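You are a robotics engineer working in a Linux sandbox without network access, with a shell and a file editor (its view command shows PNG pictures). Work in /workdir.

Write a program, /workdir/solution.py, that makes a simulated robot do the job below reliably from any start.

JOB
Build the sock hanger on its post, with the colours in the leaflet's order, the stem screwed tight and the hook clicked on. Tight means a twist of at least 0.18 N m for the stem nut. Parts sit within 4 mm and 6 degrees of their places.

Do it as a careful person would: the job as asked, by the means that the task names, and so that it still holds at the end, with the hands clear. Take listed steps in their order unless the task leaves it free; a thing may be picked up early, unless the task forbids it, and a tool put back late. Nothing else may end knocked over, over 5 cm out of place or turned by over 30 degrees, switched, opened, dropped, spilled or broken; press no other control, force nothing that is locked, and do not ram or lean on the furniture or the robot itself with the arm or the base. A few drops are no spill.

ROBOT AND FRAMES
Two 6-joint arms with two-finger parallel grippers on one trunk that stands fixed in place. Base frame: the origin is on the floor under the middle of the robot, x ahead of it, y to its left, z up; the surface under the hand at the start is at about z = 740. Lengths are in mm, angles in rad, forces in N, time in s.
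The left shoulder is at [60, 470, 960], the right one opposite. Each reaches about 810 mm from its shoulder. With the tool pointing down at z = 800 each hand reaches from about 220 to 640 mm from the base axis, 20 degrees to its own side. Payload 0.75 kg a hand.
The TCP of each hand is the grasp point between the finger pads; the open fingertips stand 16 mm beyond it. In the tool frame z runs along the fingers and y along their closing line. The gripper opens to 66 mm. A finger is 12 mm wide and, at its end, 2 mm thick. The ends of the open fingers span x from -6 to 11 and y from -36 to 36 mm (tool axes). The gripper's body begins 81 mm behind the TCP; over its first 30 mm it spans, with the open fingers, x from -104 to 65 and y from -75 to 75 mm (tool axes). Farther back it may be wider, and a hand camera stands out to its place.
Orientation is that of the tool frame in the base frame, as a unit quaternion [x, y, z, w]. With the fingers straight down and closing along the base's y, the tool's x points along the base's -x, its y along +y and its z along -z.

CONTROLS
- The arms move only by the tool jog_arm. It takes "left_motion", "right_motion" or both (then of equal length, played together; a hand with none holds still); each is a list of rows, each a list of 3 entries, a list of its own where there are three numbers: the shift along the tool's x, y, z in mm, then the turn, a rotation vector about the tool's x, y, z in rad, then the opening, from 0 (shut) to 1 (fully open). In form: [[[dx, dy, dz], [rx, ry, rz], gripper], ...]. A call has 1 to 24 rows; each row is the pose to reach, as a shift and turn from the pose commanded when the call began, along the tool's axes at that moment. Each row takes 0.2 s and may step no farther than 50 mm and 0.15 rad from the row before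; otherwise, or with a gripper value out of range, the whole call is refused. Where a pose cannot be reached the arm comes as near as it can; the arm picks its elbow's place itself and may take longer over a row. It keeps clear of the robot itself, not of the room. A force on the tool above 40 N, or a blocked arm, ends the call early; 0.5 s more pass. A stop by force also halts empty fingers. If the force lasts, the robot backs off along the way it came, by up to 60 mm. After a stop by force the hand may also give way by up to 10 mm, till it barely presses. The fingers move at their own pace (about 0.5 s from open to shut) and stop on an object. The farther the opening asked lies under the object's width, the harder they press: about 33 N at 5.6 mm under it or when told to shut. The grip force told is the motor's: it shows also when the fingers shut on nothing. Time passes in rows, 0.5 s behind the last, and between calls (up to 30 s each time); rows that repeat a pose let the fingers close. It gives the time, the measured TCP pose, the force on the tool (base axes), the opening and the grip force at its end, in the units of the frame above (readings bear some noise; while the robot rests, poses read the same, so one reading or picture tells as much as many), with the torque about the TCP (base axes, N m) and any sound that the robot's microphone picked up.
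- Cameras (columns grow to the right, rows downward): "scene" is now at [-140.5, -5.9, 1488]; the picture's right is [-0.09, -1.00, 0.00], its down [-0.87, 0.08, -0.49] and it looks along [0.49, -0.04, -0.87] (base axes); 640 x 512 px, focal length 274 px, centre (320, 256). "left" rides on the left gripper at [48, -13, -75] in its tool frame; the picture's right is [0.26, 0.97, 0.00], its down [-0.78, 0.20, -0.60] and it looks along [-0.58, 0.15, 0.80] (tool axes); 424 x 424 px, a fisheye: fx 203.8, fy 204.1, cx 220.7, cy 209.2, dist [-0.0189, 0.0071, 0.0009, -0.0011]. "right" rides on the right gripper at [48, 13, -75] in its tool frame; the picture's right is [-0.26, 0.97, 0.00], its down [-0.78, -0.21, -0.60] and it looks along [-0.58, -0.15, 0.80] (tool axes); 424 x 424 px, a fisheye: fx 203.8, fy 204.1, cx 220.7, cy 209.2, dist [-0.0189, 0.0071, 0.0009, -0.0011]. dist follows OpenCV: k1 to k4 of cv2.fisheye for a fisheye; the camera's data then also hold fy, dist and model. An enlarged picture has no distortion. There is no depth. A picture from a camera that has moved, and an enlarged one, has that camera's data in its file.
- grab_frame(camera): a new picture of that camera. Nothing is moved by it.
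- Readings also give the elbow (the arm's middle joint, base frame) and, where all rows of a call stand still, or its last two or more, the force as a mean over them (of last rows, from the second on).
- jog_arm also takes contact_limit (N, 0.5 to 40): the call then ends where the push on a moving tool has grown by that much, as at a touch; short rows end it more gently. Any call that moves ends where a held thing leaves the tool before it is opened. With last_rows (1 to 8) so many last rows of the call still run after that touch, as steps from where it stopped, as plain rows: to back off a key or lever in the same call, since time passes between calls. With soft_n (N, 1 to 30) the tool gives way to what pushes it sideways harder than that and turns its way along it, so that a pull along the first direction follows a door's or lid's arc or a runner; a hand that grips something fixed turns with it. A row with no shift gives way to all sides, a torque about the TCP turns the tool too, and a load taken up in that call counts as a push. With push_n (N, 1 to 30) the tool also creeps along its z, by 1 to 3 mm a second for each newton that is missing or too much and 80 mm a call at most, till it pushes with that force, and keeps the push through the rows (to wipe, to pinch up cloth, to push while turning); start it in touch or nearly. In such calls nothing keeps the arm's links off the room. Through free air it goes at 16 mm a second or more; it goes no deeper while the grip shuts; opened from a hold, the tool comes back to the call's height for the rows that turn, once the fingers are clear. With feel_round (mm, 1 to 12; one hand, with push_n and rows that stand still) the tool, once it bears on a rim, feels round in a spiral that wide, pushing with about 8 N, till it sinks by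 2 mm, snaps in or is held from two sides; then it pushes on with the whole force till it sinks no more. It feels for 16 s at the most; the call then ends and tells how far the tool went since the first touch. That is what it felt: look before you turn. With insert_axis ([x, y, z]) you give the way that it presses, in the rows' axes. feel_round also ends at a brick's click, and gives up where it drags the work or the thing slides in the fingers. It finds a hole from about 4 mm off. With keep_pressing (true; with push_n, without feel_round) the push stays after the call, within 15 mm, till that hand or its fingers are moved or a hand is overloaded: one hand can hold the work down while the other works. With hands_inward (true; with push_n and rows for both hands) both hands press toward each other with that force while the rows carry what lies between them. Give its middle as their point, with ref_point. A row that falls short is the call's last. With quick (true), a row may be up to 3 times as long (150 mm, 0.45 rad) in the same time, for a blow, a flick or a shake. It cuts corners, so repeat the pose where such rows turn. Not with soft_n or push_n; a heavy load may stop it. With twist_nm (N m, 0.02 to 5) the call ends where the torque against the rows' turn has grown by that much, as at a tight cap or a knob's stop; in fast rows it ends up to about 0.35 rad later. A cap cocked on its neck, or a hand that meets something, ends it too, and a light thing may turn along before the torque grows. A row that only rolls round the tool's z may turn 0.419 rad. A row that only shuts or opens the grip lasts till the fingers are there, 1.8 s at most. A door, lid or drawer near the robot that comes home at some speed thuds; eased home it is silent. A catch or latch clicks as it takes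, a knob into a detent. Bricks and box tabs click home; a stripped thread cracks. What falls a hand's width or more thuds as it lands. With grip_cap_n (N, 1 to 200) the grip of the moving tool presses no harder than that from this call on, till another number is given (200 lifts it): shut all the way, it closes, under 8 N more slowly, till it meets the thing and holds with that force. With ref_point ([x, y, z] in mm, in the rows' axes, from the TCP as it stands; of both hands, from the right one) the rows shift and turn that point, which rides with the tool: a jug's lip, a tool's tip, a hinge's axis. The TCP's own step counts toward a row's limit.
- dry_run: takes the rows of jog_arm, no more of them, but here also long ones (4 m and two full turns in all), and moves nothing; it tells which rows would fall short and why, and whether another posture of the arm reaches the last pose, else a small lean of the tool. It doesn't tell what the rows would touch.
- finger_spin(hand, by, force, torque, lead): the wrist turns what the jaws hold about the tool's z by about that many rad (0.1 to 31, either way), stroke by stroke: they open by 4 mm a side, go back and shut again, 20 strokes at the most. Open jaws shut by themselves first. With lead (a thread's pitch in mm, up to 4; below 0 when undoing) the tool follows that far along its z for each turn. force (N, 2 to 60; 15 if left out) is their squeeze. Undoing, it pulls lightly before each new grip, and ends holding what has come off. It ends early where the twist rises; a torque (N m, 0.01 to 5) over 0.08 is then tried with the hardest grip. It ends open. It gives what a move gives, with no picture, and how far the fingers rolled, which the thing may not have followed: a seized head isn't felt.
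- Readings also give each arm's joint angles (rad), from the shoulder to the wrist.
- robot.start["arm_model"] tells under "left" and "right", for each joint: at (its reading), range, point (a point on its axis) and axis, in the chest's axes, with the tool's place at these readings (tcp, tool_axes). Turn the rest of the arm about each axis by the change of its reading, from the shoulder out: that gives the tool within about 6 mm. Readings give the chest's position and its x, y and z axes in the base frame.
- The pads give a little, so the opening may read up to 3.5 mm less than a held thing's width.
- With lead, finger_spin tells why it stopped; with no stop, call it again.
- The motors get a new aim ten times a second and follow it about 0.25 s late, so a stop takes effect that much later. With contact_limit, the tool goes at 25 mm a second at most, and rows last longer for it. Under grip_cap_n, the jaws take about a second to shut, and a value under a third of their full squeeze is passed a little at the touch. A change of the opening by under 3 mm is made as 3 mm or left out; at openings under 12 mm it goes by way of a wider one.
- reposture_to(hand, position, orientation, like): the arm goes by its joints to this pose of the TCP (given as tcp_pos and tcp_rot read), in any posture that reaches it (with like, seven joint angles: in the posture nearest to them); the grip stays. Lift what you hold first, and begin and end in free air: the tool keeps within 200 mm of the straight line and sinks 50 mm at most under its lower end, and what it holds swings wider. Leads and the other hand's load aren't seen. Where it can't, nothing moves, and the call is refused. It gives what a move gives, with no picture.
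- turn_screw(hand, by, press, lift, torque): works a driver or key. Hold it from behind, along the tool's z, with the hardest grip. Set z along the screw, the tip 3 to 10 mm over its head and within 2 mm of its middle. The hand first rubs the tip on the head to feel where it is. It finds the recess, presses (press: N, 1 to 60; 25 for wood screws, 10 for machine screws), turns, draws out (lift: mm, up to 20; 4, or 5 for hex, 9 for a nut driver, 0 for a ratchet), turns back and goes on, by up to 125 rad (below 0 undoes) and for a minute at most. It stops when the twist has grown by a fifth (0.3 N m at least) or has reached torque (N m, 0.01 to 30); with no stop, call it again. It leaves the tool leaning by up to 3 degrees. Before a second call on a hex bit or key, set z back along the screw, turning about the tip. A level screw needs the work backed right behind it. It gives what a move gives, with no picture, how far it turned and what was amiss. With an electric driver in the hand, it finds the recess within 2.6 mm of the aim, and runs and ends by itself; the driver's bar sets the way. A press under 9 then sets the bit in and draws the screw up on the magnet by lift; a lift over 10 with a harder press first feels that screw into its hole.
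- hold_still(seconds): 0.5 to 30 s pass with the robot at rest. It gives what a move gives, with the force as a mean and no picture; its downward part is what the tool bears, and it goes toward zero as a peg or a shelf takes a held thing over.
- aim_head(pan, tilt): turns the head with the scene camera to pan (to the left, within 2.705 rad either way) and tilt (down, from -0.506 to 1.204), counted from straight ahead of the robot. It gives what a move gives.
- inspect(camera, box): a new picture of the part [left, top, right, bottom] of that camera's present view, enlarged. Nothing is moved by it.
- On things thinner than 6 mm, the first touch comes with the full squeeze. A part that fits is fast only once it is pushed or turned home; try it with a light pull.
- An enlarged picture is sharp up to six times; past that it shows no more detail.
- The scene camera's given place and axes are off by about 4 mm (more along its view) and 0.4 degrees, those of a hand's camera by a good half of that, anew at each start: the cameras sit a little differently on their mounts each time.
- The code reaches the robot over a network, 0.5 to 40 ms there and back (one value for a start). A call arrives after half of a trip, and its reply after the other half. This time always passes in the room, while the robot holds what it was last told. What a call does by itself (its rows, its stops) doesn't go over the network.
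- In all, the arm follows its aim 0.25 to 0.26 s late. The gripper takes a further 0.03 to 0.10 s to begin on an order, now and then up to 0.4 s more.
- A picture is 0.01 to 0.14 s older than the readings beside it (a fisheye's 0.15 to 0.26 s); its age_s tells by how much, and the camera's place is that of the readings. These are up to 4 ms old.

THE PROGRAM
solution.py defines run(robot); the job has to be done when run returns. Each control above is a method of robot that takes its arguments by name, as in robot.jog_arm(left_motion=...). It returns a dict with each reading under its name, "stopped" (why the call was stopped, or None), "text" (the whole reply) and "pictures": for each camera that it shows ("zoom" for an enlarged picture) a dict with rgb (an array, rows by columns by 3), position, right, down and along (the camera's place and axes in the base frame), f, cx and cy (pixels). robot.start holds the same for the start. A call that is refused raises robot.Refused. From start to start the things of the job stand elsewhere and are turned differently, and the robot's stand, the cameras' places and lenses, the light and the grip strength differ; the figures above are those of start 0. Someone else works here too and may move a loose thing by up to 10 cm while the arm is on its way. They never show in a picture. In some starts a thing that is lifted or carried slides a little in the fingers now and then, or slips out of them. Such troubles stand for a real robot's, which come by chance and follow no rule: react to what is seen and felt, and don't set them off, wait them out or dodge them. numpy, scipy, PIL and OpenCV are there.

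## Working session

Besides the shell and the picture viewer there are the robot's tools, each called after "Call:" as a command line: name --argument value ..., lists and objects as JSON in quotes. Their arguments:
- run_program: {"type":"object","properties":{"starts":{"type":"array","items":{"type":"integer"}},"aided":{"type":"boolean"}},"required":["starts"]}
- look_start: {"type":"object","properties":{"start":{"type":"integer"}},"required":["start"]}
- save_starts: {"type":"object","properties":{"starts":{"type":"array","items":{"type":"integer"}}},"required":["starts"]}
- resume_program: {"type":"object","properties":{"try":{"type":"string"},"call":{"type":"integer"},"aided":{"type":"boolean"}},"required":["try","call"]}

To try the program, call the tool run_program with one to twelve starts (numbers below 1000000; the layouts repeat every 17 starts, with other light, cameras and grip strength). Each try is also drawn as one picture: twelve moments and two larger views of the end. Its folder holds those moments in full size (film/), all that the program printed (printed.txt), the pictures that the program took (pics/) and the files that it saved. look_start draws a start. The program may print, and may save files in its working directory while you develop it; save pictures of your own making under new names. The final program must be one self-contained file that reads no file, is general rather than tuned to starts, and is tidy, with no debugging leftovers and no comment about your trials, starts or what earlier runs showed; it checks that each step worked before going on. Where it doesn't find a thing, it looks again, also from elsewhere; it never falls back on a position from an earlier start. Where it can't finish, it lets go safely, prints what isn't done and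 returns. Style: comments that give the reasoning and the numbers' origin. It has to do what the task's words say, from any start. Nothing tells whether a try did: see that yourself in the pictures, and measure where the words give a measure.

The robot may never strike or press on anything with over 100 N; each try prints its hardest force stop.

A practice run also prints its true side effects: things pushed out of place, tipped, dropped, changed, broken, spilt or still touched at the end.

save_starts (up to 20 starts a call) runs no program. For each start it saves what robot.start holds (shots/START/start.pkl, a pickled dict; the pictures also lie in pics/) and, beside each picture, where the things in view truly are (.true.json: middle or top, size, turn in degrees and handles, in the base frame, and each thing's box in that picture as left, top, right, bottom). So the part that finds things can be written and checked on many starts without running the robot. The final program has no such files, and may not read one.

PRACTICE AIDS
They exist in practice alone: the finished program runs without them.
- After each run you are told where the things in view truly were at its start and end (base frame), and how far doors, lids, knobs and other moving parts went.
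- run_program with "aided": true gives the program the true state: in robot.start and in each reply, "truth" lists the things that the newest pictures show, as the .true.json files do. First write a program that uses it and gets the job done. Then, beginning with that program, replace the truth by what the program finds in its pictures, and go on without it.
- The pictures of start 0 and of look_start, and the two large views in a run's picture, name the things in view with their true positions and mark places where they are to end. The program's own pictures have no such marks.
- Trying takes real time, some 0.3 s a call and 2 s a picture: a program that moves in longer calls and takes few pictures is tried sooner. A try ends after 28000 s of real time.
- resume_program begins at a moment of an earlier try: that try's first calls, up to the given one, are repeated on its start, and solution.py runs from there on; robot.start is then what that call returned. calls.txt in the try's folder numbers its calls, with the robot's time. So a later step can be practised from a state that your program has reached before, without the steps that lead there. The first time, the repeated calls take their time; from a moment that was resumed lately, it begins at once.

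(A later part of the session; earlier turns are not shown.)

View /workdir/runs/028_start312/film.png

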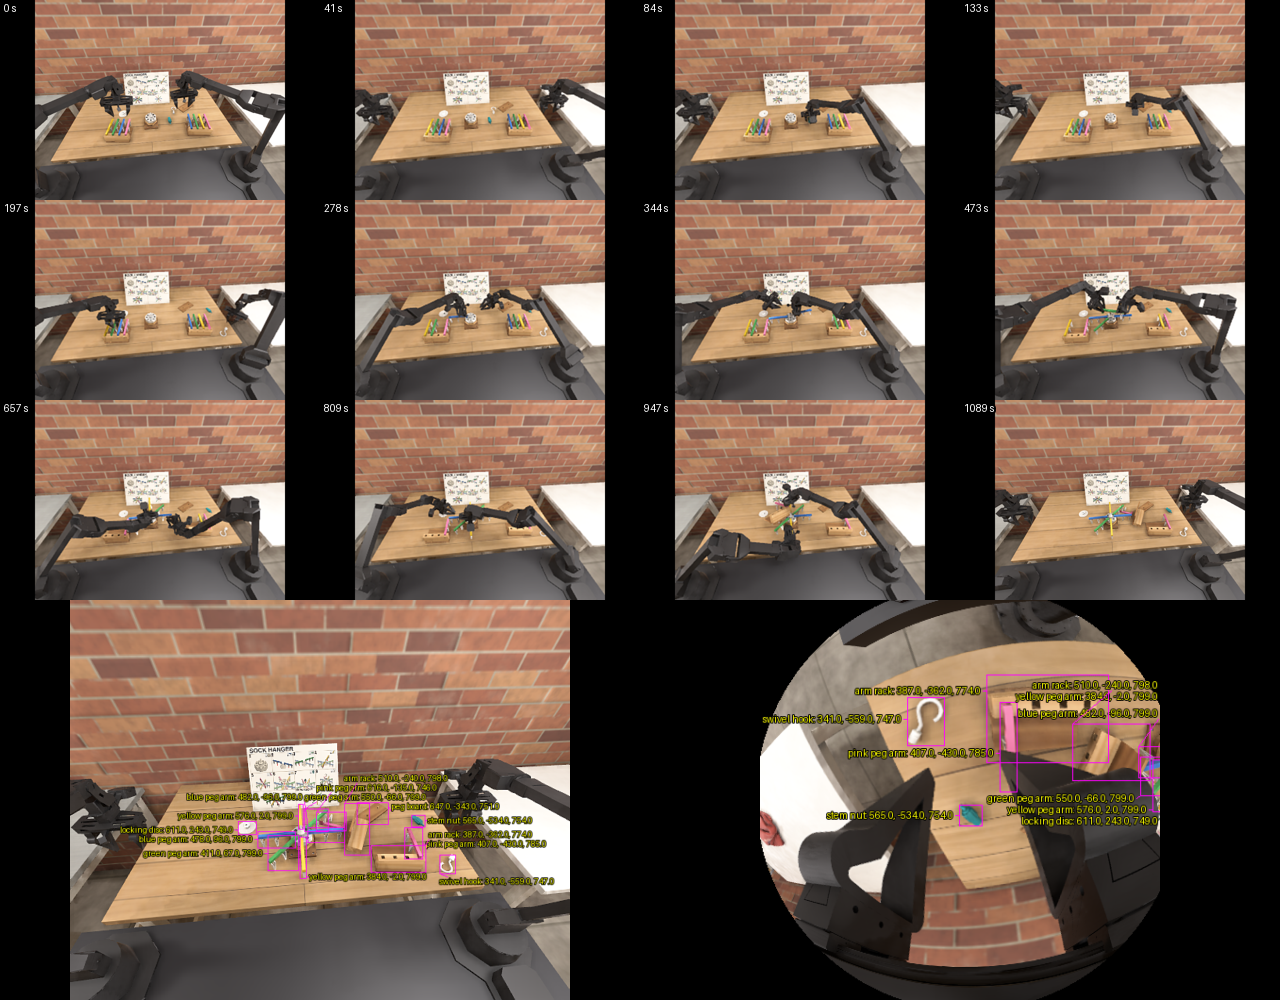

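```bash
cd /workdir; ls runs/028_start312 runs/028_start312/film; cat src/e_world.py src/g_grasps.py
```

```text
runs/028_start312:
calls.txt
film
film.png
log.pkl
pics
printed.txt
say.txt
solution.py

runs/028_start312/film:
00_0s.png
01_41s.png
02_84s.png
03_133s.png
04_197s.png
05_278s.png
06_344s.png
07_473s.png
08_657s.png
09_809s.png
10_947s.png
11_1089s.png


# ---------------------------------------------------------------------------
# The things in the room, and ways between them
# ---------------------------------------------------------------------------

class Thing:
    def __init__(self, name, shape, T=None, rests=(), grasps=None):
        self.name, self.shape, self.rests, self.grasps = name, shape, rests, grasps
        self.T = T                            # where it stands; None in a hand or while lost
        self.held = None                      # its pose in the tool frame, while a hand has it
        self.plan = None                      # the plan by which it was last gripped
        self.racked = shape is RACK or rests is RACK_RESTS    # a piece of a rack, or an arm still in one
        self.mounted = False


def clearance(P, pad, obstacles, most=30.0):
    """For each set of points in P, how far it stays from the obstacles beyond each point's pad."""
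    flat, pad = np.array(P.reshape(-1, 3).T, np.float32, order="C"), np.broadcast_to(pad, P.shape[:-1]).ravel()
    far, reach = np.full(len(pad), float(most)), most + pad.max(initial=0)
    for shape, T in obstacles:
        corners, back = apply(T, shape.corners), np.float32(inv(T))
        low, high = np.float32([corners.min(0) - reach, corners.max(0) + reach])[..., None]
        near = np.nonzero(((flat > low) & (flat < high)).all(0))[0]
        if len(near):
            far[near] = np.minimum(far[near], shape.distance(back[:3, :3] @ flat[:, near] + back[:3, 3:], reach) - pad[near])
    return far.reshape(P.shape[:-1]).min(-1)


def gripper_clearance(tools, width, obstacles):
    """The farther a point is from the TCP, the less surely it is placed: its pad is 4 % of that."""
    skin = gripper_shape(round(width)).skin
    return clearance(apply(tools, skin), 0.04 * np.linalg.norm(skin, axis=1), obstacles)


def hand_clearance(hand, tools, width, obstacles, load=None):
    """The clearance of gripper, forearm and a load (shape, pose in the tool frame) at these poses."""
    elbows = joint_frames(hand.side, inverse(hand.side, tools))[1]
    least = np.minimum(gripper_clearance(tools, width, obstacles),
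                       clearance(apply(elbows, np.outer(np.linspace(0, FOREARM, 9), EZ)), 52, obstacles))
    if load is not None:
        least = np.minimum(least, clearance(apply(tools @ load[1], load[0].skin), 0, obstacles))
    return least


def arm_bodies(hand, T, width):
    """The hand's gripper and forearm as obstacles, with the tool at T."""
    return [(gripper_shape(round(width)), T), (FOREARM_SHAPE, joint_frames(hand.side, inverse(hand.side, T))[1])]


def raised(hand, T, height):
    """T lifted, and drawn in towards the shoulder as far as it takes to keep it in reach."""
    T = shift(z=height) @ T
    w = T[:3, 3] - WRIST_TO_TCP * T[:3, 2] - shoulder(hand.side)
    most = np.sqrt(max(598 ** 2 - w[2] ** 2, 0))
    return shift(*-polar(max(0.0, norm(w[:2]) - most) * min(1, height / 30), heading(w))) @ T


class World:
    def __init__(self, robot):
        self.link = Link(robot)
        self.hands = [Hand(self.link, "left"), Hand(self.link, "right")]
        self.head, self.head_fix = View(robot.start["pictures"]["scene"]), np.eye(4)
        self.things = [Thing("furniture", FURNITURE, np.eye(4))]
        self.hub = self.add("hub", HUB, rests=HUB_RESTS)
        self.arms = [self.add(f"{colour} peg arm", ARMS[colour], rests=RACK_RESTS, grasps=ARM_GRASPS)
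                     for colour in 2 * COLOURS]
        self.disc = self.add("disc", DISC, rests=DISC_RESTS, grasps=DISC_GRASPS)
        self.nut = self.add("stem nut", NUT, rests=NUT_RESTS, grasps=NUT_GRASPS)
        self.hook = self.add("hook", HOOK, rests=HOOK_RESTS, grasps=HOOK_GRASPS)
        self.parts = [*self.arms, self.disc, self.nut, self.hook]
        self.post, self.leaflet = self.add("post", POST), self.add("leaflet", LEAFLET)
        self.racks = [self.add("rack", RACK) for _ in self.arms]
        self.board = self.add("board", BOARD, rests=BOARD_RESTS)

    def add(self, *description, **more):
        self.things.append(Thing(*description, **more))
        return self.things[-1]

    def rack_at(self, T):
        """The pieces of the rack that has a slot at T, and the arms in it. Its slots span 132 mm."""
        return [thing for thing in self.things
                if thing.racked and thing.T is not None and norm(gap(T, thing.T)[:3]) < 150]

    def move(self, thing, T):
        """Note a thing's new place. With an arm in a rack go that rack and its other arms."""
        old = thing.T
        for other in self.rack_at(old) if thing.racked and old is not None else []:
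            other.T = nudged(other.T, gap(old, T) * [1, 1, 1, 0, 0, 1], old[:3, 3])
        thing.T = T
        if thing.racked and T is not None:
            self.racks[self.arms.index(thing)].T = T @ rot_y(-DROOP)

    def look(self, points, margin):
        """An enlarged picture from the head that holds these points."""
        view = self.link.enlarge("scene", self.head.project(apply(inv(self.head_fix), points)), margin, 85)
        view.camera = self.head_fix @ view.camera
        return view

    def other(self, hand):
        return self.hands[hand is self.hands[0]]

    def holder(self, thing):
        return next((hand for hand in self.hands if hand.load is thing), None)

    def standing(self, *but):
        return [(thing.shape, thing.T) for thing in self.things if thing.T is not None and thing not in but]

    def bodies(self, hand):
        """A hand with its load, as it is now."""
        load = [(hand.load.shape, hand.at @ hand.load.held)] if hand.load else []
        return arm_bodies(hand, hand.at, hand.width) + load

    def route(self, hand, target, margin=14.0):
        """Joint angles to target: up, across and down, as low as keeps the margin. None if blocked."""
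        obstacles = self.standing() + self.bodies(self.other(hand))
        load = hand.load and (hand.load.shape, hand.load.held)
        width = max(hand.width, hand.opening)
        ends = np.array([hand.at, target])
        at_ends = np.minimum(hand_clearance(hand, ends, width, obstacles, load), margin) - 1.5

        def free(path):
            """Near either end it needs no more clearance than that end has."""
            fine = np.vstack([path, (path[1:] + path[:-1]) / 2])
            tools = hand.pose_at(fine)
            away = np.linalg.norm(tools[:, None, :3, 3] - ends[:, :3, 3], axis=2)
            need = np.minimum((at_ends + 0.15 * np.maximum(away - 30, 0)).min(1), margin)
            return (hand_clearance(hand, tools, width, obstacles, load) >= need).all()

        def climb(T, q, slant):
            """The ever longer ways up from T, and whether something stood in the way of the next."""
            ways = [q[None]]
            for height in (30, 60, 90, 120, 160, 210):
                step = hand.joints_for(raised(hand, shift(*slant * min(height, 60)) @ T, height))
                if joint_room(step) < min(joint_room(q), 0) - 0.03 or np.abs(step - ways[-1][-1]).max() > 0.7:
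                    break
                if not free(np.array([ways[-1][-1], step])):
                    return ways, True
                ways.append(np.vstack([ways[-1], step]))
            return ways, False

        rises = []
        for T, q in zip(ends, (hand.joints, hand.joints_for(target))):
            ways, blocked = climb(T, q, np.zeros(3))
            if blocked:
                ways = max([ways] + [climb(T, q, polar(0.5, a))[0] for a in np.arange(8) * 45 * DEG], key=len)
            rises.append(ways)
        for up, down in sorted(itertools.product(*rises), key=lambda pair: len(pair[0]) + len(pair[1])):
            across = np.vstack([up[-1], hand.swing(up[-1], down[-1])])
            path = np.vstack([up[1:], across[1:], down[-2::-1]])
            if free(across) and not hand.barred(path):
                return path
        return None

    def go(self, hand, target):
        """Move a hand through free air. The other hand, if it is empty, gets out of the way."""
        hand.leave()
        mate = self.other(hand)
        ahead, load = np.array([target, target @ shift(z=55)]), hand.load and (hand.load.shape, hand.load.held)
        if mate.load is None and hand_clearance(hand, ahead, hand.opening, self.bodies(mate), load).min() < 25:
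            self.park(mate)
        path = self.route(hand, target)
        for blocker in (mate, hand) if mate.load is None else (hand,):
            if path is None:
                self.park(blocker)
                path = self.route(hand, target)
        if path is None:
            raise Trouble(f"no free way for the {hand.name} hand")
        hand.follow(path)

    def park(self, hand):
        """Beside the work and above everything, where the hand hides nothing from the head."""
        hand.leave()
        target = tool_at([330, -480 * hand.side, 1000], 0, 0)
        if norm(gap(hand.at, target)[:3]) > 20:
            path = self.route(hand, target)
            path = self.route(hand, target, 3.0) if path is None else path
            if path is None:
                raise Trouble(f"the {hand.name} hand is hemmed in")
            hand.follow(path)


# ---------------------------------------------------------------------------
# Choosing grasps
# ---------------------------------------------------------------------------

APPROACH = 55.0               # from here the hand looks at a thing, then goes straight to it
PICK_GAP, RELEASE_GAP = 14.0, 8.0     # by how much the fingers are wider than the thing


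class Grasp:
    """The tool's pose in a thing's frame, the thing's width there, and what speaks against it."""

    def __init__(self, T, width, cost, mounts):
        self.T, self.width, self.cost = T, width, cost
        self.mounts = mounts                  # whether the thing may be pushed home by it


def pinches(shape, point, closing, approach, width, leans, spins=(0,), depths=(10,), cost=0.0, mounts=True):
    """Grasps across a point: leaning about the closing line, spun about z, the camera to either side.

    depth is how far beyond the TCP the point lies between the fingers; their tips are at 16.
    """
    grasps = []
    for lean, spin, depth, flip in itertools.product(leans, spins, depths, (1, -1)):
        axes = np.c_[np.cross(closing, approach), closing, approach] * [flip, flip, 1]
        T = rot_z(spin * DEG) @ pose(axes, point) @ rot_y(flip * lean * DEG) @ shift(-3, 0, -depth)
        grasps.append(Grasp(T, width, cost + 0.05 * (depth - min(depths)), mounts))
    free = gripper_clearance(stack(grasps), width + RELEASE_GAP, [(shape, np.eye(4))]) > 0.5
    return [grasp for grasp, ok in zip(grasps, free) if ok]


def stack(grasps):
    return np.array([grasp.T for grasp in grasps])


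def arm_grasps():
    """Over the tenon, where a push does not tip the bar; farther out or flat, only to pass it on."""
    bar, grasps = ARMS["blue"], []
    for x, cost in ((3, 0.0), (10, 0.3), (17, 0.7), (25, 1.2)):
        grasps += pinches(bar, (x, 0, 9), EY, -EZ, 12, range(-50, 56, 5), cost=cost)
    for x, cost in ((96, 0.0), (130, 0.3)):
        grasps += pinches(bar, (x, 0, 7), EY, -EZ, 12, range(-60, 61, 15), cost=cost, mounts=False)
    for x, way in itertools.product((40, 96), (EY, -EY)):
        grasps += pinches(bar, (x, 0, 7), EZ, way, 14, range(-30, 31, 15), depths=(13,), cost=1, mounts=False)
    return grasps


# Nut and hook lie with their x or y upright. A grasp from their upper end can stand them up; by
# the others they are only laid down anew. Where a part is thin, the tool can also lean sideways.
STANDING_LEANS, OTHER_LEANS = range(35, 71, 5), range(80, 151, 10)


def nut_grasps():
    spins = np.arange(156, 205, 6)
    return (pinches(NUT, (0, 0, 33), EY, -EZ, 2 * NUT_RADIUS, STANDING_LEANS, spins, (7, 11))
            + pinches(NUT, (0, 0, 33), EY, -EZ, 2 * NUT_RADIUS, OTHER_LEANS, spins, (7, 11), mounts=False)
            + pinches(NUT, (0, 0, 8), EY, -EZ, 21.8, range(70, 151, 10), range(144, 217, 6), (12,), 0.7, False)
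            + pinches(NUT, (0, 0, 61), EY, -EZ, 7.8, range(40, 131, 10), range(130, 231, 10), (12,), 1, False))


def hook_grasps():
    grasps = []
    for up in (1, -1):
        spins = 90 * up + np.arange(-12, 13, 6)
        grasps += pinches(HOOK, (0, 0, 12), EY, -EZ, 2 * CAP_RADIUS, STANDING_LEANS, spins, (11, 13))
        grasps += pinches(HOOK, (0, 0, 12), EY, -EZ, 2 * CAP_RADIUS, OTHER_LEANS, spins, (11, 13), mounts=False)
        for angle, (leans, depth) in itertools.product(np.arange(50, 281, 15) * DEG, (
                ((-15, 0, 15), 13.5), ((-30, 30), 15), ((-55, -42, 42, 55), 16.5))):
            out = np.array([np.sin(angle), 0, -np.cos(angle)])
            grasps += pinches(HOOK, LOOP_MIDDLE * EZ + LOOP_RADIUS * out, out, up * EY, 2 * WIRE_RADIUS,
                              leans, depths=(depth,), cost=1.5, mounts=False)
    return grasps


ARM_GRASPS, NUT_GRASPS, HOOK_GRASPS = arm_grasps(), nut_grasps(), hook_grasps()
DISC_GRASPS = pinches(DISC, (0, 0, 13), EY, -EZ, 2 * DISC_BOSS, range(0, 51, 10), range(0, 360, 12))
SCREW_GRASPS = pinches(NUT, (0, 0, 36), EY, -EZ, 2 * NUT_RADIUS, range(20, 56, 5), depths=(9,))


def bearings(point, spins, leans, width=0):
    """Poses in which the fingers, this far apart, bear on a point with the lowest edge of their tips."""
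    return [Grasp(tool_at(point, spin * DEG, lean * DEG) @ shift(-8, 0, -16), width, lean / 100, False)
            for spin in spins for lean in leans]


ARM_POKES = bearings([1, 0, BAR_TOP], range(0, 360, 15), range(0, 51, 10))
DISC_POKES = [poke for a in range(0, 360, 45) for poke in bearings(polar(10, a * DEG, DISC_TOP), [a + 180], (10, 30, 50))]
# The fingers pinch the hook's wire, the loop between them, and stand on the shoulder of its cap.
SHOULDER_GRASPS = [grasp for a in (-15, 0, 15, 165, 180, 195)
                   for grasp in bearings(polar(3, a * DEG, CAP_TOP), [a], range(40, 66, 5), 2 * WIRE_RADIUS)]


def strain(hand, stages):
    """The cost of going through these stages (first axis) of tool poses; infinite if it can't."""
    q = hand.joints_for(stages)
    room = hand.room(stages).min(0)
    smooth = np.abs(np.diff(q, axis=0, prepend=q[:1])).max((0, -1)) < 0.9
    # A nearly straight elbow or wrist has to turn far for a small correction.
    cost = 4 * np.maximum(0.25 - room, 0) + np.maximum(0.6 - q[..., 4].min(0), 0)
    return np.where((room > 0.02) & smooth, cost, np.inf)


def crowding(hand, costs, stages, widths, obstacles):
    """Adds to the finite costs what nearness to obstacles at these stages costs."""
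    least = np.where(np.isfinite(costs), 30.0, 0)
    for width, tools in itertools.product(np.unique(widths), stages):
        which = (least > 0.3) & (widths == width)
        if which.any():
            least[which] = np.minimum(least[which], hand_clearance(hand, tools[which], width, obstacles))
    return costs + np.where(least > 0.3, 0.2 * np.maximum(5 - least, 0) + 0.01 * (30 - least), np.inf)


def pick_costs(hand, T, grasps, obstacles):
    """For each grasp, the cost of taking a thing at T and lifting it."""
    tools = T @ stack(grasps)
    stages = np.array([tools @ shift(z=-APPROACH), tools, shift(z=30) @ tools])
    costs = strain(hand, stages) + [grasp.cost for grasp in grasps]
    widths = np.array([grasp.width + PICK_GAP for grasp in grasps])
    # A fingertip may brush the table: the soft arm gives way by a few millimetres at 2 N.
    obstacles = [(shape, shift(z=-4 * (shape is FURNITURE)) @ at) for shape, at in obstacles]
    return crowding(hand, costs, stages[1::-1], widths, obstacles)


class Seat:
    """Where a part belongs. Each way is a list of the part's poses on its way in, up to its release."""

    def __init__(self, T, ways, handicaps, mouth, references):
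        self.T, self.ways, self.handicaps = T, T @ np.array(ways), np.array(handicaps, float)
        self.mouth = mouth                    # how high the part stands when it rests on the rim
        self.references = references          # the things that show the cameras where the seat is

    def costs(self, hand, grasps, obstacles, slack=-0.3):
        """By way and grasp, the cost of mounting the part and drawing the hand back.

        To save time, a way is left out unless it promises to come within slack of the grasp's best.
        """
        tools = np.swapaxes(self.ways, 0, 1)[:, :, None] @ stack(grasps)
        stages = np.concatenate([tools, tools[-1:] @ shift(z=-25)])
        hopes = self.handicaps[:, None] + [grasp.cost if grasp.mounts else np.inf for grasp in grasps]
        possible = np.isfinite(hopes) & (hand.room(tools[0]) > 0)
        hopes[~possible] = np.inf
        hopes[possible] += strain(hand, stages[:, possible])
        costs, each = np.full(hopes.shape, np.inf), np.arange(len(grasps))
        widths = np.array([grasp.width + RELEASE_GAP for grasp in grasps])
        for way in np.argsort(hopes, 0):
            hope = np.where(hopes[way, each] < costs.min(0) + slack, hopes[way, each], np.inf)
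            costs[way, each] = crowding(hand, hope, stages[:, way, each][[-2, -1, 1]], widths, obstacles)
        return costs


HANDOVER_GAP = 16.0           # the least that the two grippers stay apart


def plan_handover(world, giver, gives, give_costs, take_costs, obstacles):
    """The cheapest way to pass a peg arm to the other hand: (cost, give, take, the arm's pose, approach)."""
    taker, edge = world.other(giver), world.hub.T[0, 3] - TABLE_FRONT
    give_costs = give_costs + [10.0 * (grasp.mounts and len(gives) > 1) for grasp in gives]
    best = [np.argsort(costs)[:min(60, np.isfinite(costs).sum())] for costs in (give_costs, take_costs)]
    if not len(best[0]) or not len(best[1]):
        return None
    gives, takes = [gives[k] for k in best[0]], [ARM_GRASPS[k] for k in best[1]]
    offered, taken = stack(gives), stack(takes)
    backs = np.array([np.eye(4)] + [shift(*APPROACH * unit([x, 0, -1])) for x in (0, 1, -1)])
    apart = np.array([gripper_clearance(taken[:, None] @ backs, takes[0].width + PICK_GAP, [(gripper_shape(24), T)])
                      for T in offered])
    # The taker comes straight on where it can, else aslant from the side away from the giver.
    back = 1 + np.argmax(apart[..., 1:] - [0, 4, 4], -1)
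    apart = np.minimum(apart[..., 0], np.take_along_axis(apart, back[..., None], -1)[..., 0])
    pairs = np.add.outer(give_costs[best[0]], take_costs[best[1]])
    pairs += np.where(apart > HANDOVER_GAP, 0.05 * (30 - apart) + 0.3 * (back > 1), np.inf)
    # They meet above the hanger, well beyond the table's edge, with the thing as upright as may be.
    choices = list(itertools.product(edge + np.array([30, 85, 140]), (-80, 0, 80), range(0, 360, 15),
                                     (0, 25, -25), (0, 45, -45, 90, -90)))
    x, y, yaw, pitch, roll = np.array(choices, float).T
    meetings = rot_z(yaw * DEG) @ rot_y(pitch * DEG) @ rot_x(roll * DEG)
    meetings[:, :3, 3] = np.c_[x, y, 0 * x + 985] - meetings[:, :3, :3] @ offered[:, :3, 3].mean(0) / 2
    ease = [np.array([strain(hand, meetings @ np.array([T, T @ shift(z=-APPROACH)])[:, None]) for T in tools])
            for hand, tools in ((giver, offered), (taker, taken))]
    total = pairs[..., None] + ease[0][:, None] + ease[1] + (np.abs(pitch) + np.abs(roll)) / 60 + 2 * (x < edge + 60)
    for k in np.argsort(total, None)[:60]:
        i, j, m = np.unravel_index(k, total.shape)
        if not np.isfinite(total[i, j, m]):
            break
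        tools = meetings[m] @ offered[i], meetings[m] @ taken[j]
        if taker.room(tools[1] @ backs[back[i, j]]) > 0 and all(
                hand_clearance(hand, T[None], 30, obstacles + arm_bodies(mate, U, 24))[0] > HANDOVER_GAP - 2
                for hand, T, mate, U in ((giver, tools[0], taker, tools[1]), (taker, tools[1], giver, tools[0]))):
            return total[i, j, m], gives[i], takes[j], meetings[m], backs[back[i, j]]
    return None


def cornered(corner, tilt, inset, z):
    """A peg arm's pose in its seat's frame, tipped both ways so that one corner of its tenon is lowest.

    corner gives the signs of its x and y. It lies inset from both walls, and z above the hub's top.
    """
    x, y = corner
    place = shift(x * (SOCKET_HALF - inset), y * (SOCKET_HALF - inset), z)
    return place @ rot_y(x * tilt) @ rot_x(-y * tilt) @ shift(-x * BAR_HALF, -y * BAR_HALF, TENON)


def socket(world, angle):
    """The pose of a peg arm that is seated at this heading."""
    return world.hub.T @ rot_z(angle) @ shift(SOCKET_RADIUS)


def arm_seat(world, angle, obstacles):
    """The tenon has 0.5 mm of play and no chamfer, and the arm is placed to about 1 mm.

    So it goes in corner first: that corner dips into the socket 4 mm clear of the walls (1.8 mm
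    deep at 12 degrees), is drawn into the socket's corner, and is set upright against both walls.
    Fingers that would meet the hub's boss let go with the tenon half in.
    """
    ways, handicaps = [], []
    for corner, tilt, proud in itertools.product(itertools.product((-1, 1), repeat=2), (12, 8), (0, 10)):
        inset = tilt / 4 + 1
        ways.append([cornered(corner, share * tilt * DEG, *place) for share, place in (
            (1, (inset, 14)), (1, (inset, 3)), (1, (inset, -8)), (1, (-4, -8)), (0, (-4, -7)), (0, (-1, -12)))]
            + [shift(z=proud)])
        handicaps.append(0.1 * proud + 0.2 * (12 - tilt) + 0.1 * corner[0])
    T, skin = socket(world, angle), ARMS["blue"].skin
    tips = clearance(apply(T @ np.array(ways), skin[skin[:, 0] > 50]), 0, obstacles, 8).min(1)
    return Seat(T, ways, handicaps + 0.25 * (tips.max() - tips), TENON, [world.hub])


def peg_seat(world, level, top, proud, references):
    """A seat on a round peg that reaches from level to top above the hub; the part may be turned any way.

    It slides on by itself until it stands proud by so much.
    """
    mouth = top - level
    ways = [[rot_z(spin) @ shift(z=z) for z in (mouth + 12, mouth + 3, mouth - 9, proud)] for spin in ALL_ROUND]
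    return Seat(world.hub.T @ shift(z=level), ways, 0 * ALL_ROUND, mouth, references)
```

```bash
cd /workdir; cat src/h_handling.py
```

```text
# ---------------------------------------------------------------------------
# Picking up, passing from hand to hand, letting go
# ---------------------------------------------------------------------------

class Plan:
    """Which hand picks a thing up by which grasp, and where it lays it down if it cannot mount it so."""

    def __init__(self, cost, hand, grasp, spot=None):
        self.cost, self.hand, self.grasp, self.spot = cost, hand, grasp, spot


def plan_for(world, thing, seat, coming=()):
    """The cheapest plan that brings a thing into a hand that can mount it; None if there is none.

    coming are obstacles that are not there yet. Only a peg arm is long enough to change hands;
    if once is not enough, it is taken as it best can be, and passed to and fro.
    """
    obstacles, grasps = world.standing(thing) + list(coming), thing.grasps
    picks = {hand: pick_costs(hand, thing.T, grasps, obstacles) for hand in world.hands}
    mounts = {hand: seat.costs(hand, grasps, obstacles).min(0) for hand in world.hands}

    def cheapest(costs):
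        return [Plan(costs(hand).min(), hand, grasps[costs(hand).argmin()])
                for hand in world.hands if np.isfinite(costs(hand)).any()]

    plans = cheapest(lambda hand: picks[hand] + mounts[hand])
    if not plans and thing in world.arms:
        for hand in world.hands:
            found = plan_handover(world, hand, grasps, picks[hand], mounts[world.other(hand)], obstacles)
            plans += [Plan(found[0] + 2, hand, found[1])] if found else []
        plans = plans or cheapest(lambda hand: picks[hand] + 20)
    return min(plans, key=lambda plan: plan.cost, default=None)


def free_spots(world, obstacles):
    """Places on the table with room for a part, clear of the star and the table's edges, and that room."""
    grid = np.array(list(itertools.product(np.arange(90 - TABLE_FRONT, 200, 25),
                                           np.arange(90 - TABLE_SIDE, TABLE_SIDE - 89, 25), [0])))
    spots = grid[np.linalg.norm(grid, axis=1) > STAR_RADIUS + 75] + [*world.hub.T[:2, 3], TABLE + 12]
    room = clearance(spots[:, None], 0, obstacles[1:], 130)
    return spots[room > 70], room[room > 70]


def laid_flat(thing, T):
    """T moved so that the thing's middle is at x = y = 0, and it hangs a millimetre above the table."""
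    centre = apply(T, middle(thing.shape))
    return shift(-centre[0], -centre[1], TABLE + 1 - apply(T, thing.shape.corners)[:, 2].min()) @ T


def plan_relay(world, thing, seat, coming=()):
    """The plan to lay a thing on a free spot from where the same hand can later take it to its seat.

    Failing that, a spot where it is at least easy to pick up again will do.
    """
    now, plans = world.standing(thing), []
    later, centre = now + list(coming), apply(thing.T, middle(thing.shape))
    flat, (spots, room) = laid_flat(thing, thing.T), free_spots(world, later)
    for hand in world.hands:
        picks = pick_costs(hand, thing.T, thing.grasps, now)
        best = np.argsort(picks)[:min(60, np.isfinite(picks).sum())]
        if not len(best):
            continue
        mounts = seat.costs(hand, thing.grasps, later).min(0)
        able = np.isfinite(mounts)
        # A lying part is best taken from its upper end, so that end should point at the shoulder.
        out = spots - shoulder(hand.side)
        offs = np.array([0] if thing.shape is DISC else [0, 30, -30, 60, -60, 90, -90]) * DEG
        turns = heading(out)[:, None] + offs - heading(centre - shoulder(hand.side) if thing.shape is DISC
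                                                       else -thing.T[:3, 2])
        effort = (np.linalg.norm(spots - centre, axis=1) / 600 + (130 - room) / 40)[:, None]
        effort = effort + np.abs(offs) / 2 + np.abs(wrap(turns)) / 4
        tried = 0
        for i, j in zip(*np.unravel_index(np.argsort(effort, None), effort.shape)):
            T = shift(*spots[i, :2]) @ rot_z(turns[i, j]) @ flat
            lays = picks[best] + pick_costs(hand, T, [thing.grasps[k] for k in best], now)
            if np.isfinite(lays).any():
                again = pick_costs(hand, T, thing.grasps, later)
                cost = lays.min() + effort[i, j] + 2 * min((again + mounts)[able].min(initial=np.inf), again.min() + 5)
                plans.append(Plan(cost, hand, thing.grasps[best[lays.argmin()]], spot=T))
                tried += 1
                if tried >= 12 and min(plan.cost for plan in plans) < 10 or tried == 60:
                    break
    return min(plans, key=lambda plan: plan.cost, default=None)


def middle(shape):
    return (shape.corners.min(0) + shape.corners.max(0)) / 2


def sight(world, hand, thing, T, front, mm, deg):
    """Go to the pose front and find a thing that is thought to be at T. Returns its pose or None.

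    It may be off by mm along the base's axes and by deg about its own. One picture tells the
    distance badly, so the hand also looks from beside, on its way there.
    """
    mate, marks = world.other(hand), apply(T, thing.shape.corners)
    steps = np.array(list(itertools.product((25, 0, -25, -50), (55, -55, 35, -35), (10, -10, -45))))
    asides = front @ np.array([shift(*step) for step in steps])
    costs = strain(hand, asides[None]) + np.linalg.norm(asides[:, :3, 3] - hand.at[:3, 3], axis=1) / 300
    costs += (55 - np.abs(steps[:, 1])) / 20
    costs += [3 * gripper_shape(round(hand.opening)).blocks(hand.eye[:3, 3], apply(inv(aside), marks), 2).mean()
              for aside in asides]
    costs[hand_clearance(hand, asides, hand.opening, world.standing() + world.bodies(mate)) < 15] = np.inf
    views = []
    for tool in [asides[costs.argmin()], front] if np.isfinite(costs).any() else [front]:
        world.go(hand, tool)
        views.insert(0, hand.look(marks, 20))
    if len(views) == 1:                                   # then its known height has to tell the distance
        mm = np.multiply(mm, [1, 1, 0.1])
    cov = spread(mm, 0) + spread(0, deg, T @ shift(*middle(thing.shape)), T[:3, 3])
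    fit = locate(thing.shape, T, cov, views, world.standing(thing)[1:] + [mate.gripper], 2.5 * np.max(mm))
    for view in views: note('sight', view=pack(view), T=fit.T, guess=T, name=thing.name)  # DEV
    say('sight', thing.name, len(views), '%.2f' % fit.score, fmt(gap(T, fit.T)))  # DEV
    return fit.T if fit.score > FOUND else None


def close_on(hand, thing, T, grasp):
    """Go straight to the grasp of a thing at T, and shut the fingers on it."""
    target = T @ grasp.T
    hand.follow(hand.line(target, 12))
    hand.settle(target, 1.0, 2)
    # The fingers draw the thing into their middle plane and square to their faces.
    slip = gap(inv(grasp.T), inv(hand.at) @ T)
    pinch = nudged(inv(grasp.T), slip * [1, 0, 1, 0, 0, 0])
    hand.grip(0)
    say('close', hand.name, 'width %.1f' % hand.width, fmt(slip))  # DEV
    if not hand.shut_on(grasp.width):
        hand.grip(grasp.width + PICK_GAP)
        hand.back_off(APPROACH)
        return None
    return pinch


def seize(world, thing, planner):
    """Grip a thing by the planner's plan, made anew if the thing is not where it was. Returns the hand."""
    for _ in range(6):
        if thing.T is None:
            find(world, thing)
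        plan, planned = planner(), thing.T
        if plan is None:
            raise Trouble(f"no hand can get at the {thing.name}")
        hand, grasp = plan.hand, plan.grasp
        say('plan', thing.name, hand.name, gname(grasp), '%.1f' % plan.cost, '' if plan.spot is None else plan.spot[:2, 3])  # DEV
        hand.opening = grasp.width + PICK_GAP
        # What lies on the table may lie partly on the board, and so aslant. A round part's spin is no matter.
        turns = [1, 1, 4] if thing.racked else [5, 5, 0.01 if thing.shape in (DISC, NUT) else 5]
        T = sight(world, hand, thing, planned, planned @ grasp.T @ shift(z=-APPROACH), [6, 6, 3], turns)
        if T is None:
            find(world, thing)
            continue
        world.move(thing, T)
        moved = gap(planned @ grasp.T, T @ grasp.T)
        if (norm(moved[:3]) > 15 or norm(moved[3:]) > 12 * DEG
                or np.isinf(pick_costs(hand, T, [grasp], world.standing(thing))[0])):
            continue
        hand.follow(hand.line(T @ grasp.T @ shift(z=-25), 15))
        thing.held = close_on(hand, thing, T, grasp)
        if thing.held is not None:
            thing.plan = plan
            return hand
    raise Trouble(f"the {thing.name} could not be gripped")


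def pick(world, thing, planner):
    hand = seize(world, thing, planner)
    hand.load, hand.grasp, thing.T = thing, thing.plan.grasp, None
    if thing.racked:
        thing.racked, thing.rests = False, LOOSE_ARM_RESTS
    hand.follow(hand.line(shift(z=32) @ hand.at, 8))


def let_go(hand):
    """Open the fingers a little, so that they stay clear of the neighbours, and draw them back."""
    hand.grip(min(hand.width + 1.5 + RELEASE_GAP, FULL_OPENING))
    hand.load = None
    hand.back_off(APPROACH)


def hand_over(world, giver, seat):
    """Pass a peg arm to the other hand: by a grasp that can mount it or, failing that, by any.

    The giver holds it at a meeting place; the other hand looks at it there and takes it.
    """
    taker, thing, obstacles = world.other(giver), giver.load, world.standing()
    for costs in (seat.costs(taker, ARM_GRASPS, obstacles).min(0),
                  np.array([grasp.cost + 2 * grasp.mounts for grasp in ARM_GRASPS])):
        found = plan_handover(world, giver, [giver.grasp], np.zeros(1), costs, obstacles)
        if found:
            break
    else:
        raise Trouble(f"the other hand cannot take the {thing.name}")
    take, meeting, back = found[2:]
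    say('pass', taker.name, gname(take), '%.1f' % found[0])  # DEV
    world.go(giver, meeting @ giver.grasp.T)
    for _ in range(3):
        T = giver.at @ thing.held
        taker.opening = take.width + PICK_GAP
        T = sight(world, taker, thing, T, T @ take.T @ back, 4, 2.5)
        if T is None:
            continue
        taker.follow(taker.line(T @ take.T @ nudged(np.eye(4), 0.5 * gap(np.eye(4), back)), 15))
        held = close_on(taker, thing, T, take)
        if held is not None:
            taker.load, taker.grasp, thing.held = thing, take, held
            return let_go(giver)
    raise Trouble(f"the {thing.name} could not be passed from hand to hand")


def lay_down(world, hand, T):
    """Set the load down at T, which is a millimetre above the table."""
    thing = hand.load
    target = T @ inv(thing.held)
    world.go(hand, shift(z=30) @ target)
    hand.follow(hand.line(shift(z=-1.5) @ target, 6))
    thing.T = shift(z=-1) @ T
    let_go(hand)


def set_aside(world, hand):
    """Lay the load on a near free spot, as nearly in a way that it can rest as the hand is able."""
    thing, width, obstacles = hand.load, hand.grasp.width, world.standing()
    spots, room = free_spots(world, obstacles)
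    efforts = np.linalg.norm(spots - hand.at[:3, 3], axis=1) / 300 + (130 - room) / 40
    places = [(shift(*spots[k, :2]) @ rot_z(turn), efforts[k]) for k in np.argsort(efforts)[:90] for turn in ALL_ROUND[::3]]
    poses = np.array([laid_flat(thing, rot_y(np.pi - lean * DEG) @ rot_z(spin) @ thing.held)
                      for lean in range(0, 71, 5) for spin in ALL_ROUND])
    poses = poses[apply(poses @ inv(thing.held), gripper_shape(round(width + PICK_GAP)).corners)[..., 2].min(1) > TABLE - 3]
    level = (poses[:, 2, :3] @ np.array([rest[2, :3] for rest, _ in thing.rests]).T).max(1)
    for T in poses[np.argsort(-level)[:60:3]]:
        tools = [Grasp(place @ T @ inv(thing.held), width, effort, False) for place, effort in places]
        costs = pick_costs(hand, np.eye(4), tools, obstacles)
        if np.isfinite(costs).any():
            return lay_down(world, hand, tools[costs.argmin()].T @ thing.held)
    raise Trouble(f"there is no place to set the {thing.name} down")


def fetch(world, thing, seat):
    """Bring a thing into a hand that can mount it, passing it on or laying it down anew if need be."""
    for _ in range(8):
        hand = world.holder(thing)
        if hand is None:
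            pick(world, thing, lambda: plan_for(world, thing, seat) or plan_relay(world, thing, seat))
        elif np.isfinite(seat.costs(hand, [hand.grasp], world.standing())).any():
            return hand
        elif thing in world.arms:
            hand_over(world, hand, seat)
        elif thing.plan.spot is not None:
            lay_down(world, hand, thing.plan.spot)
        else:
            set_aside(world, hand)
    raise Trouble(f"the {thing.name} cannot be taken so that it can be mounted")


def clear_away(world, thing, seat):
    """Move a loose part that would be hard to get at under or beside the finished star."""
    star = [(ARMS["blue"], socket(world, k * 45 * DEG)) for k in range(8)]
    if world.holder(thing):
        set_aside(world, world.holder(thing))
    if thing.T is None:
        find(world, thing)
    away = norm((apply(thing.T, middle(thing.shape)) - seat.T[:3, 3])[:2])
    if away < STAR_RADIUS + 130:
        later = plan_for(world, thing, seat, star) if away > STAR_RADIUS + 40 else None
        if (later is None or later.cost > 1.5) and plan_relay(world, thing, seat, star):
            pick(world, thing, lambda: plan_relay(world, thing, seat, star))
            lay_down(world, thing.plan.hand, thing.plan.spot)


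def rack_moves(world, colours):
    """For each rack that stands in the way of the star: one of its middle arms, and where that has to go.

    A seated arm's pegs must pass the rack, and the arms of later colours that are still in it. The
    rack goes 40 mm and 20 degrees at most, and so stays within its place (5 cm, 30 degrees).
    """
    moves, skin = [], ARMS["blue"].skin
    for arm in world.arms:
        rack = world.rack_at(arm.T)
        arms = [thing for thing in rack if thing in world.arms]
        centre = np.mean([apply(thing.T, middle(RACK)) for thing in arms], 0)
        if arm is not min(arms, key=lambda thing: norm(thing.T[:3, 3] - centre)):
            continue

        def room(shifts):
            """By shift of the rack, how far the star stays from it; more than 14 mm is of no use."""
            least, present = np.full(len(shifts), 14.0), rack
            for colour, angle in colours:
                present = [thing for thing in present if thing.shape is not ARMS[colour]]
                star = np.vstack([apply(socket(world, angle + turn), skin[skin[:, 0] > 50]) for turn in (0, np.pi)])
                least = np.minimum(least, clearance(apply(inv(shifts), star), 0, [(t.shape, t.T) for t in present], 14))
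            return least

        if room(np.eye(4)[None])[0] < 6:
            steps = np.array([step for step in itertools.product(range(-40, 41, 5), range(-40, 41, 5), range(-20, 21, 5))
                              if np.hypot(*step[:2]) <= 40])
            shifts = np.array([nudged(np.eye(4), np.array([x, y, 0, 0, 0, turn * DEG]), centre) for x, y, turn in steps])
            body = apply(shifts, np.vstack([apply(thing.T, thing.shape.skin[::3]) for thing in rack]))
            free = np.minimum(clearance(body, 0, world.standing(*rack)[1:], 8),
                              body[..., 0].min(1) - (world.hub.T[0, 3] - TABLE_FRONT))
            gains = room(shifts) + 2 * free - np.linalg.norm(steps * [1, 1, 2], axis=1) / 10
            say('rack', arm.name, room(np.eye(4)[None]), steps[gains.argmax()], room(shifts[[gains.argmax()]]), free[gains.argmax()])  # DEV
            moves.append((arm, shifts[gains.argmax()] @ arm.T))
    return moves


def drag_rack(world, arm, goal):
    """Grip an arm over its tenon, and draw its rack along by it until the arm stands at goal."""
    def planner():
        grasps, plans = [grasp for grasp in ARM_GRASPS if grasp.mounts], []
        for hand in world.hands:
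            costs = pick_costs(hand, arm.T, grasps, world.standing(arm))
            costs += pick_costs(hand, goal, grasps, world.standing(*world.rack_at(arm.T)))
            plans += [Plan(costs.min(), hand, grasps[costs.argmin()])] if np.isfinite(costs).any() else []
        return min(plans, key=lambda plan: plan.cost, default=None)

    hand = seize(world, arm, planner)
    press(hand, hand.at, nudged(hand.at, gap(arm.T, goal) * [1, 1, 0, 0, 0, 1], arm.T[:3, 3]))
    dragged = nudged(arm.T, gap(arm.T, hand.at @ arm.held) * [1, 1, 0, 0, 0, 1])
    hand.relax()
    world.move(arm, dragged)
    let_go(hand)
    seen = sight(world, hand, arm, dragged, hand.at, [6, 6, 3], [1, 1, 4])
    say('dragged', fmt(gap(goal, dragged)), seen is not None and fmt(gap(goal, seen)))  # DEV
    if seen is not None:
        world.move(arm, seen)
    if seen is None or norm(gap(goal, seen)[:2]) > 9:
        raise Trouble("the rack has not gone along")


# ---------------------------------------------------------------------------
# Measuring a held part against its seat, with the idle hand as a second eye
# ---------------------------------------------------------------------------

def watch(world, hand, thing, parts, tools):
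    """Bring the idle hand to where it sees a thing from the side, as it and the tool take these poses."""
    idle = world.other(hand)
    marks = apply(parts[0], thing.shape.skin[np.linalg.norm(thing.shape.skin, axis=1) < 26])
    spot = marks.mean(0)
    # The spot lies straight ahead of the camera, so the idle hand's own fingers do not hide it.
    choices = np.array(list(itertools.product(range(0, 360, 15), (15, 25, 35, 45), (200, 240, 290), (0, 90, -90))))
    around, above, far, roll = choices.T
    poses = shift(*spot) @ rot_z(around * DEG) @ rot_y((90 + above) * DEG) @ rot_z(roll * DEG)
    poses[:, :3, 3] -= poses[:, :3, 2] * far[:, None] + poses[:, :3, :3] @ idle.eye[:3, 3]
    costs = strain(idle, poses[None]) + far / 200 + above / 60
    costs += np.abs(poses[:, :3, 2] @ unit(spot - apply(tools[0], hand.eye[:3, 3])))
    if thing.shape in ARMS.values():          # a bar shows its pitch from the side only
        costs += 1.5 * np.abs(poses[:, :3, 2] @ parts[0][:3, 0])
    working = [body for T in tools for body in arm_bodies(hand, T, hand.width)]
    obstacles = world.standing() + working + [(thing.shape, T) for T in parts]
    best = np.nonzero(np.isfinite(costs))[0]
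    best = best[hand_clearance(idle, poses[best], idle.width, obstacles) > 22]
    for k in best:
        eye = apply(poses[k], idle.eye[:3, 3])
        costs[k] += 4 * np.any([shape.blocks(apply(inv(T), eye), apply(inv(T), marks))
                                for shape, T in world.standing(thing)[1:] + working[:1]], 0).mean()
        if thing.shape.colour == "white":     # it hardly shows against the leaflet or the bright room
            behind = eye + (marks - eye) * (eye[2] - TABLE) / np.maximum(eye[2] - marks[:, 2:], 1)
            sheet = inv(world.leaflet.T)
            costs[k] += 2 * (LEAFLET.blocks(apply(sheet, eye), apply(sheet, behind), 15)
                             | (np.abs(behind[:, 1]) > TABLE_SIDE)).mean()
    if not take_post(world, idle, list(zip(costs[best], poses[best]))):
        raise Trouble(f"there is no place from which to watch the {thing.name}")


def take_post(world, idle, posts):
    """Go to the best of these (cost, pose) that can be reached; next time, one that looks another way is better."""
    for tries in (5, 12) if posts else ():
        for _, post in sorted(posts, key=lambda p: p[0] + np.abs(idle.joints_for(p[1]) - idle.joints).max() / 4)[:tries]:
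            idle.leave()
            path = world.route(idle, post)
            if path is not None:
                say('watch %.0f %.0f' % (heading(post[:3, 2]) / DEG % 360, np.arcsin(-post[2, 2]) / DEG))  # DEV
                idle.follow(path)
                idle.posts = [(cost + 4 * max(0.0, 1 - angle_between(T[:3, 2], post[:3, 2]) / (60 * DEG)), T)
                              for cost, T in posts]
                return True
        world.park(idle)
    return False


# The unknown nudges: of the working hand, the watching hand, the part, and the watcher at its former post.
WORKER, WATCHER, PART, FORMER = np.eye(4)


def fit_to_seat(world, hand, thing, seat, views, part):
    """Find from two (view, nudge) where the hands and a part truly are, as counted from its seat.

    A part in the fingers can slide along them and tip about their closing line; one that was let
    go in its seat may stand too high. Returns how well the second view made out the part (0 if it
    did not find the seat), the part's pose as the hands count it so far, and both hands' nudges.
    """
    idle, held, centre, base = world.other(hand), thing is hand.load, seat.T[:3, 3], seat.references[0]
    own, mate, placed = hand.gripper, idle.gripper, spread(3, 1.2)
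    play = (spread([2, 0.7, 2], [0.7, 3, 0.7], hand.at @ shift(z=10), centre) if held
            else spread([0.7, 0.7, 4], [1, 2, 2], part, centre))
    start = np.zeros((4, 6))
    for view, mix in views:
        hiders = world.standing(thing, base)[1:] + [own, mate, (thing.shape, part)]
        seen = locate(base.shape, base.T, placed, [view], hiders, 8, 2)
        start -= np.outer(mix, gap(shift(*centre), seen.T @ inv(base.T) @ shift(*centre))) * (seen.score > FAINT)
    references = [(ref.shape, ref.T, np.zeros(4)) for ref in seat.references]
    hiders = [(*own, WORKER), (*mate, WATCHER)]
    hiders += [(*body, np.zeros(4)) for body in world.standing(thing, *seat.references)[1:]]
    shapes = [thing.shape] + ([GLARING_ARMS[thing.shape.colour]] if thing in world.arms else [])
    x, shares, counts = max((adjust([(shape, part, PART + held * WORKER)] + references, hiders, views,
                                    [placed, placed, play, placed], centre, start, (16, 8, 4, 2, 1.2))
                             for shape in shapes), key=lambda fit: fit[1][0, 1])
    pooled = (shares * counts)[1:].sum(0) / (counts[1:].sum(0) + 5)
    for view, mix in views:  # DEV
        note('measure', view=pack(view), x=x, held=held, part=part, centre=centre, name=thing.name, k=mix.argmax(), own=own[1], mate=mate[1], widths=(hand.width, idle.width), things=[(t.name, t.T) for t in world.things if t is not thing], refs=[r.name for r in seat.references])  # DEV
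    say('measure' + '2' * int(views[0][1][3]), np.r_[shares[0], pooled], np.r_[counts[0], counts[1:].sum(0)].astype(int), 'tool', fmt(x[0]), 'part', fmt(x[2]))  # DEV
    return shares[0, 1] * (pooled[1] > FAINT), nudged(part, x[2], centre), x[:2]


def slid_load(world, hand, view):
    """The pose that suits a picture best, for a load that may have slid or tipped far in the fingers."""
    thing, pinch = hand.load, hand.at @ shift(z=10)
    hiders = world.standing()[1:] + [hand.gripper]
    guesses = pinch @ rot_y(np.arange(-36, 37, 12) * DEG) @ shift(z=-10) @ thing.held
    fit = max((locate(thing.shape, T, spread([6, 2, 6], [1, 6, 1], pinch, T[:3, 3]), [view], hiders, 16, 2)
               for T in guesses), key=lambda fit: fit.score * min(fit.points, 60))
    slip = gap(thing.held, inv(hand.at) @ fit.T)
    say('slid', '%.2f' % fit.score, fit.points, fmt(slip))  # DEV
    return hand.at @ nudged(thing.held, slip * [1, 0, 1, 0, 1, 0])


def measure(world, hand, thing, seat, two_sides=False):
    """Fit a part to its seat, from other posts too if need be. Returns whether that worked.

    One side view tells the distance badly, and the working hand's own camera may see too little
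    of the seat past its fingers to make up for that. Where it matters, two side views do.
    """
    idle, held, base, former = world.other(hand), thing is hand.load, seat.references[0], None
    skin, top = thing.shape.skin, base.shape.skin[base.shape.skin[:, 2] > -1]
    if thing in world.arms:                               # its inner end is enough, and shows larger
        skin = skin[np.linalg.norm(skin, axis=1) < 45]
    for posts_left in range(2 + two_sides, -1, -1):
        world.link.call("hold_still", seconds=0.5)        # the pictures are up to 0.26 s old
        part = hand.at @ thing.held if held else thing.T
        points = np.vstack([apply(part, skin), apply(base.T, top)])
        side = idle.look(points, 6)
        views = [(former, FORMER) if former else (hand.look(points, 6), WORKER), (side, WATCHER)]
        score, part, nudges = fit_to_seat(world, hand, thing, seat, views, part)
        if held and score < FOUND + 0.05:
            slid = fit_to_seat(world, hand, thing, seat, views, slid_load(world, hand, side))
            if slid[0] > max(score, FOUND):
                score, part, nudges = slid
        if score > (FAINT if thing.shape.colour == "white" else FOUND):
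            if held:
                thing.held = inv(hand.at) @ part
            else:
                thing.T = part
            for eye, nudge in zip((hand, idle), nudges):
                eye.fix = nudged(eye.fix, nudge, seat.T[:3, 3])
            if former or not two_sides:
                return True
            former = side
        if not posts_left or not take_post(world, idle, idle.posts):
            break
    return former is not None
```

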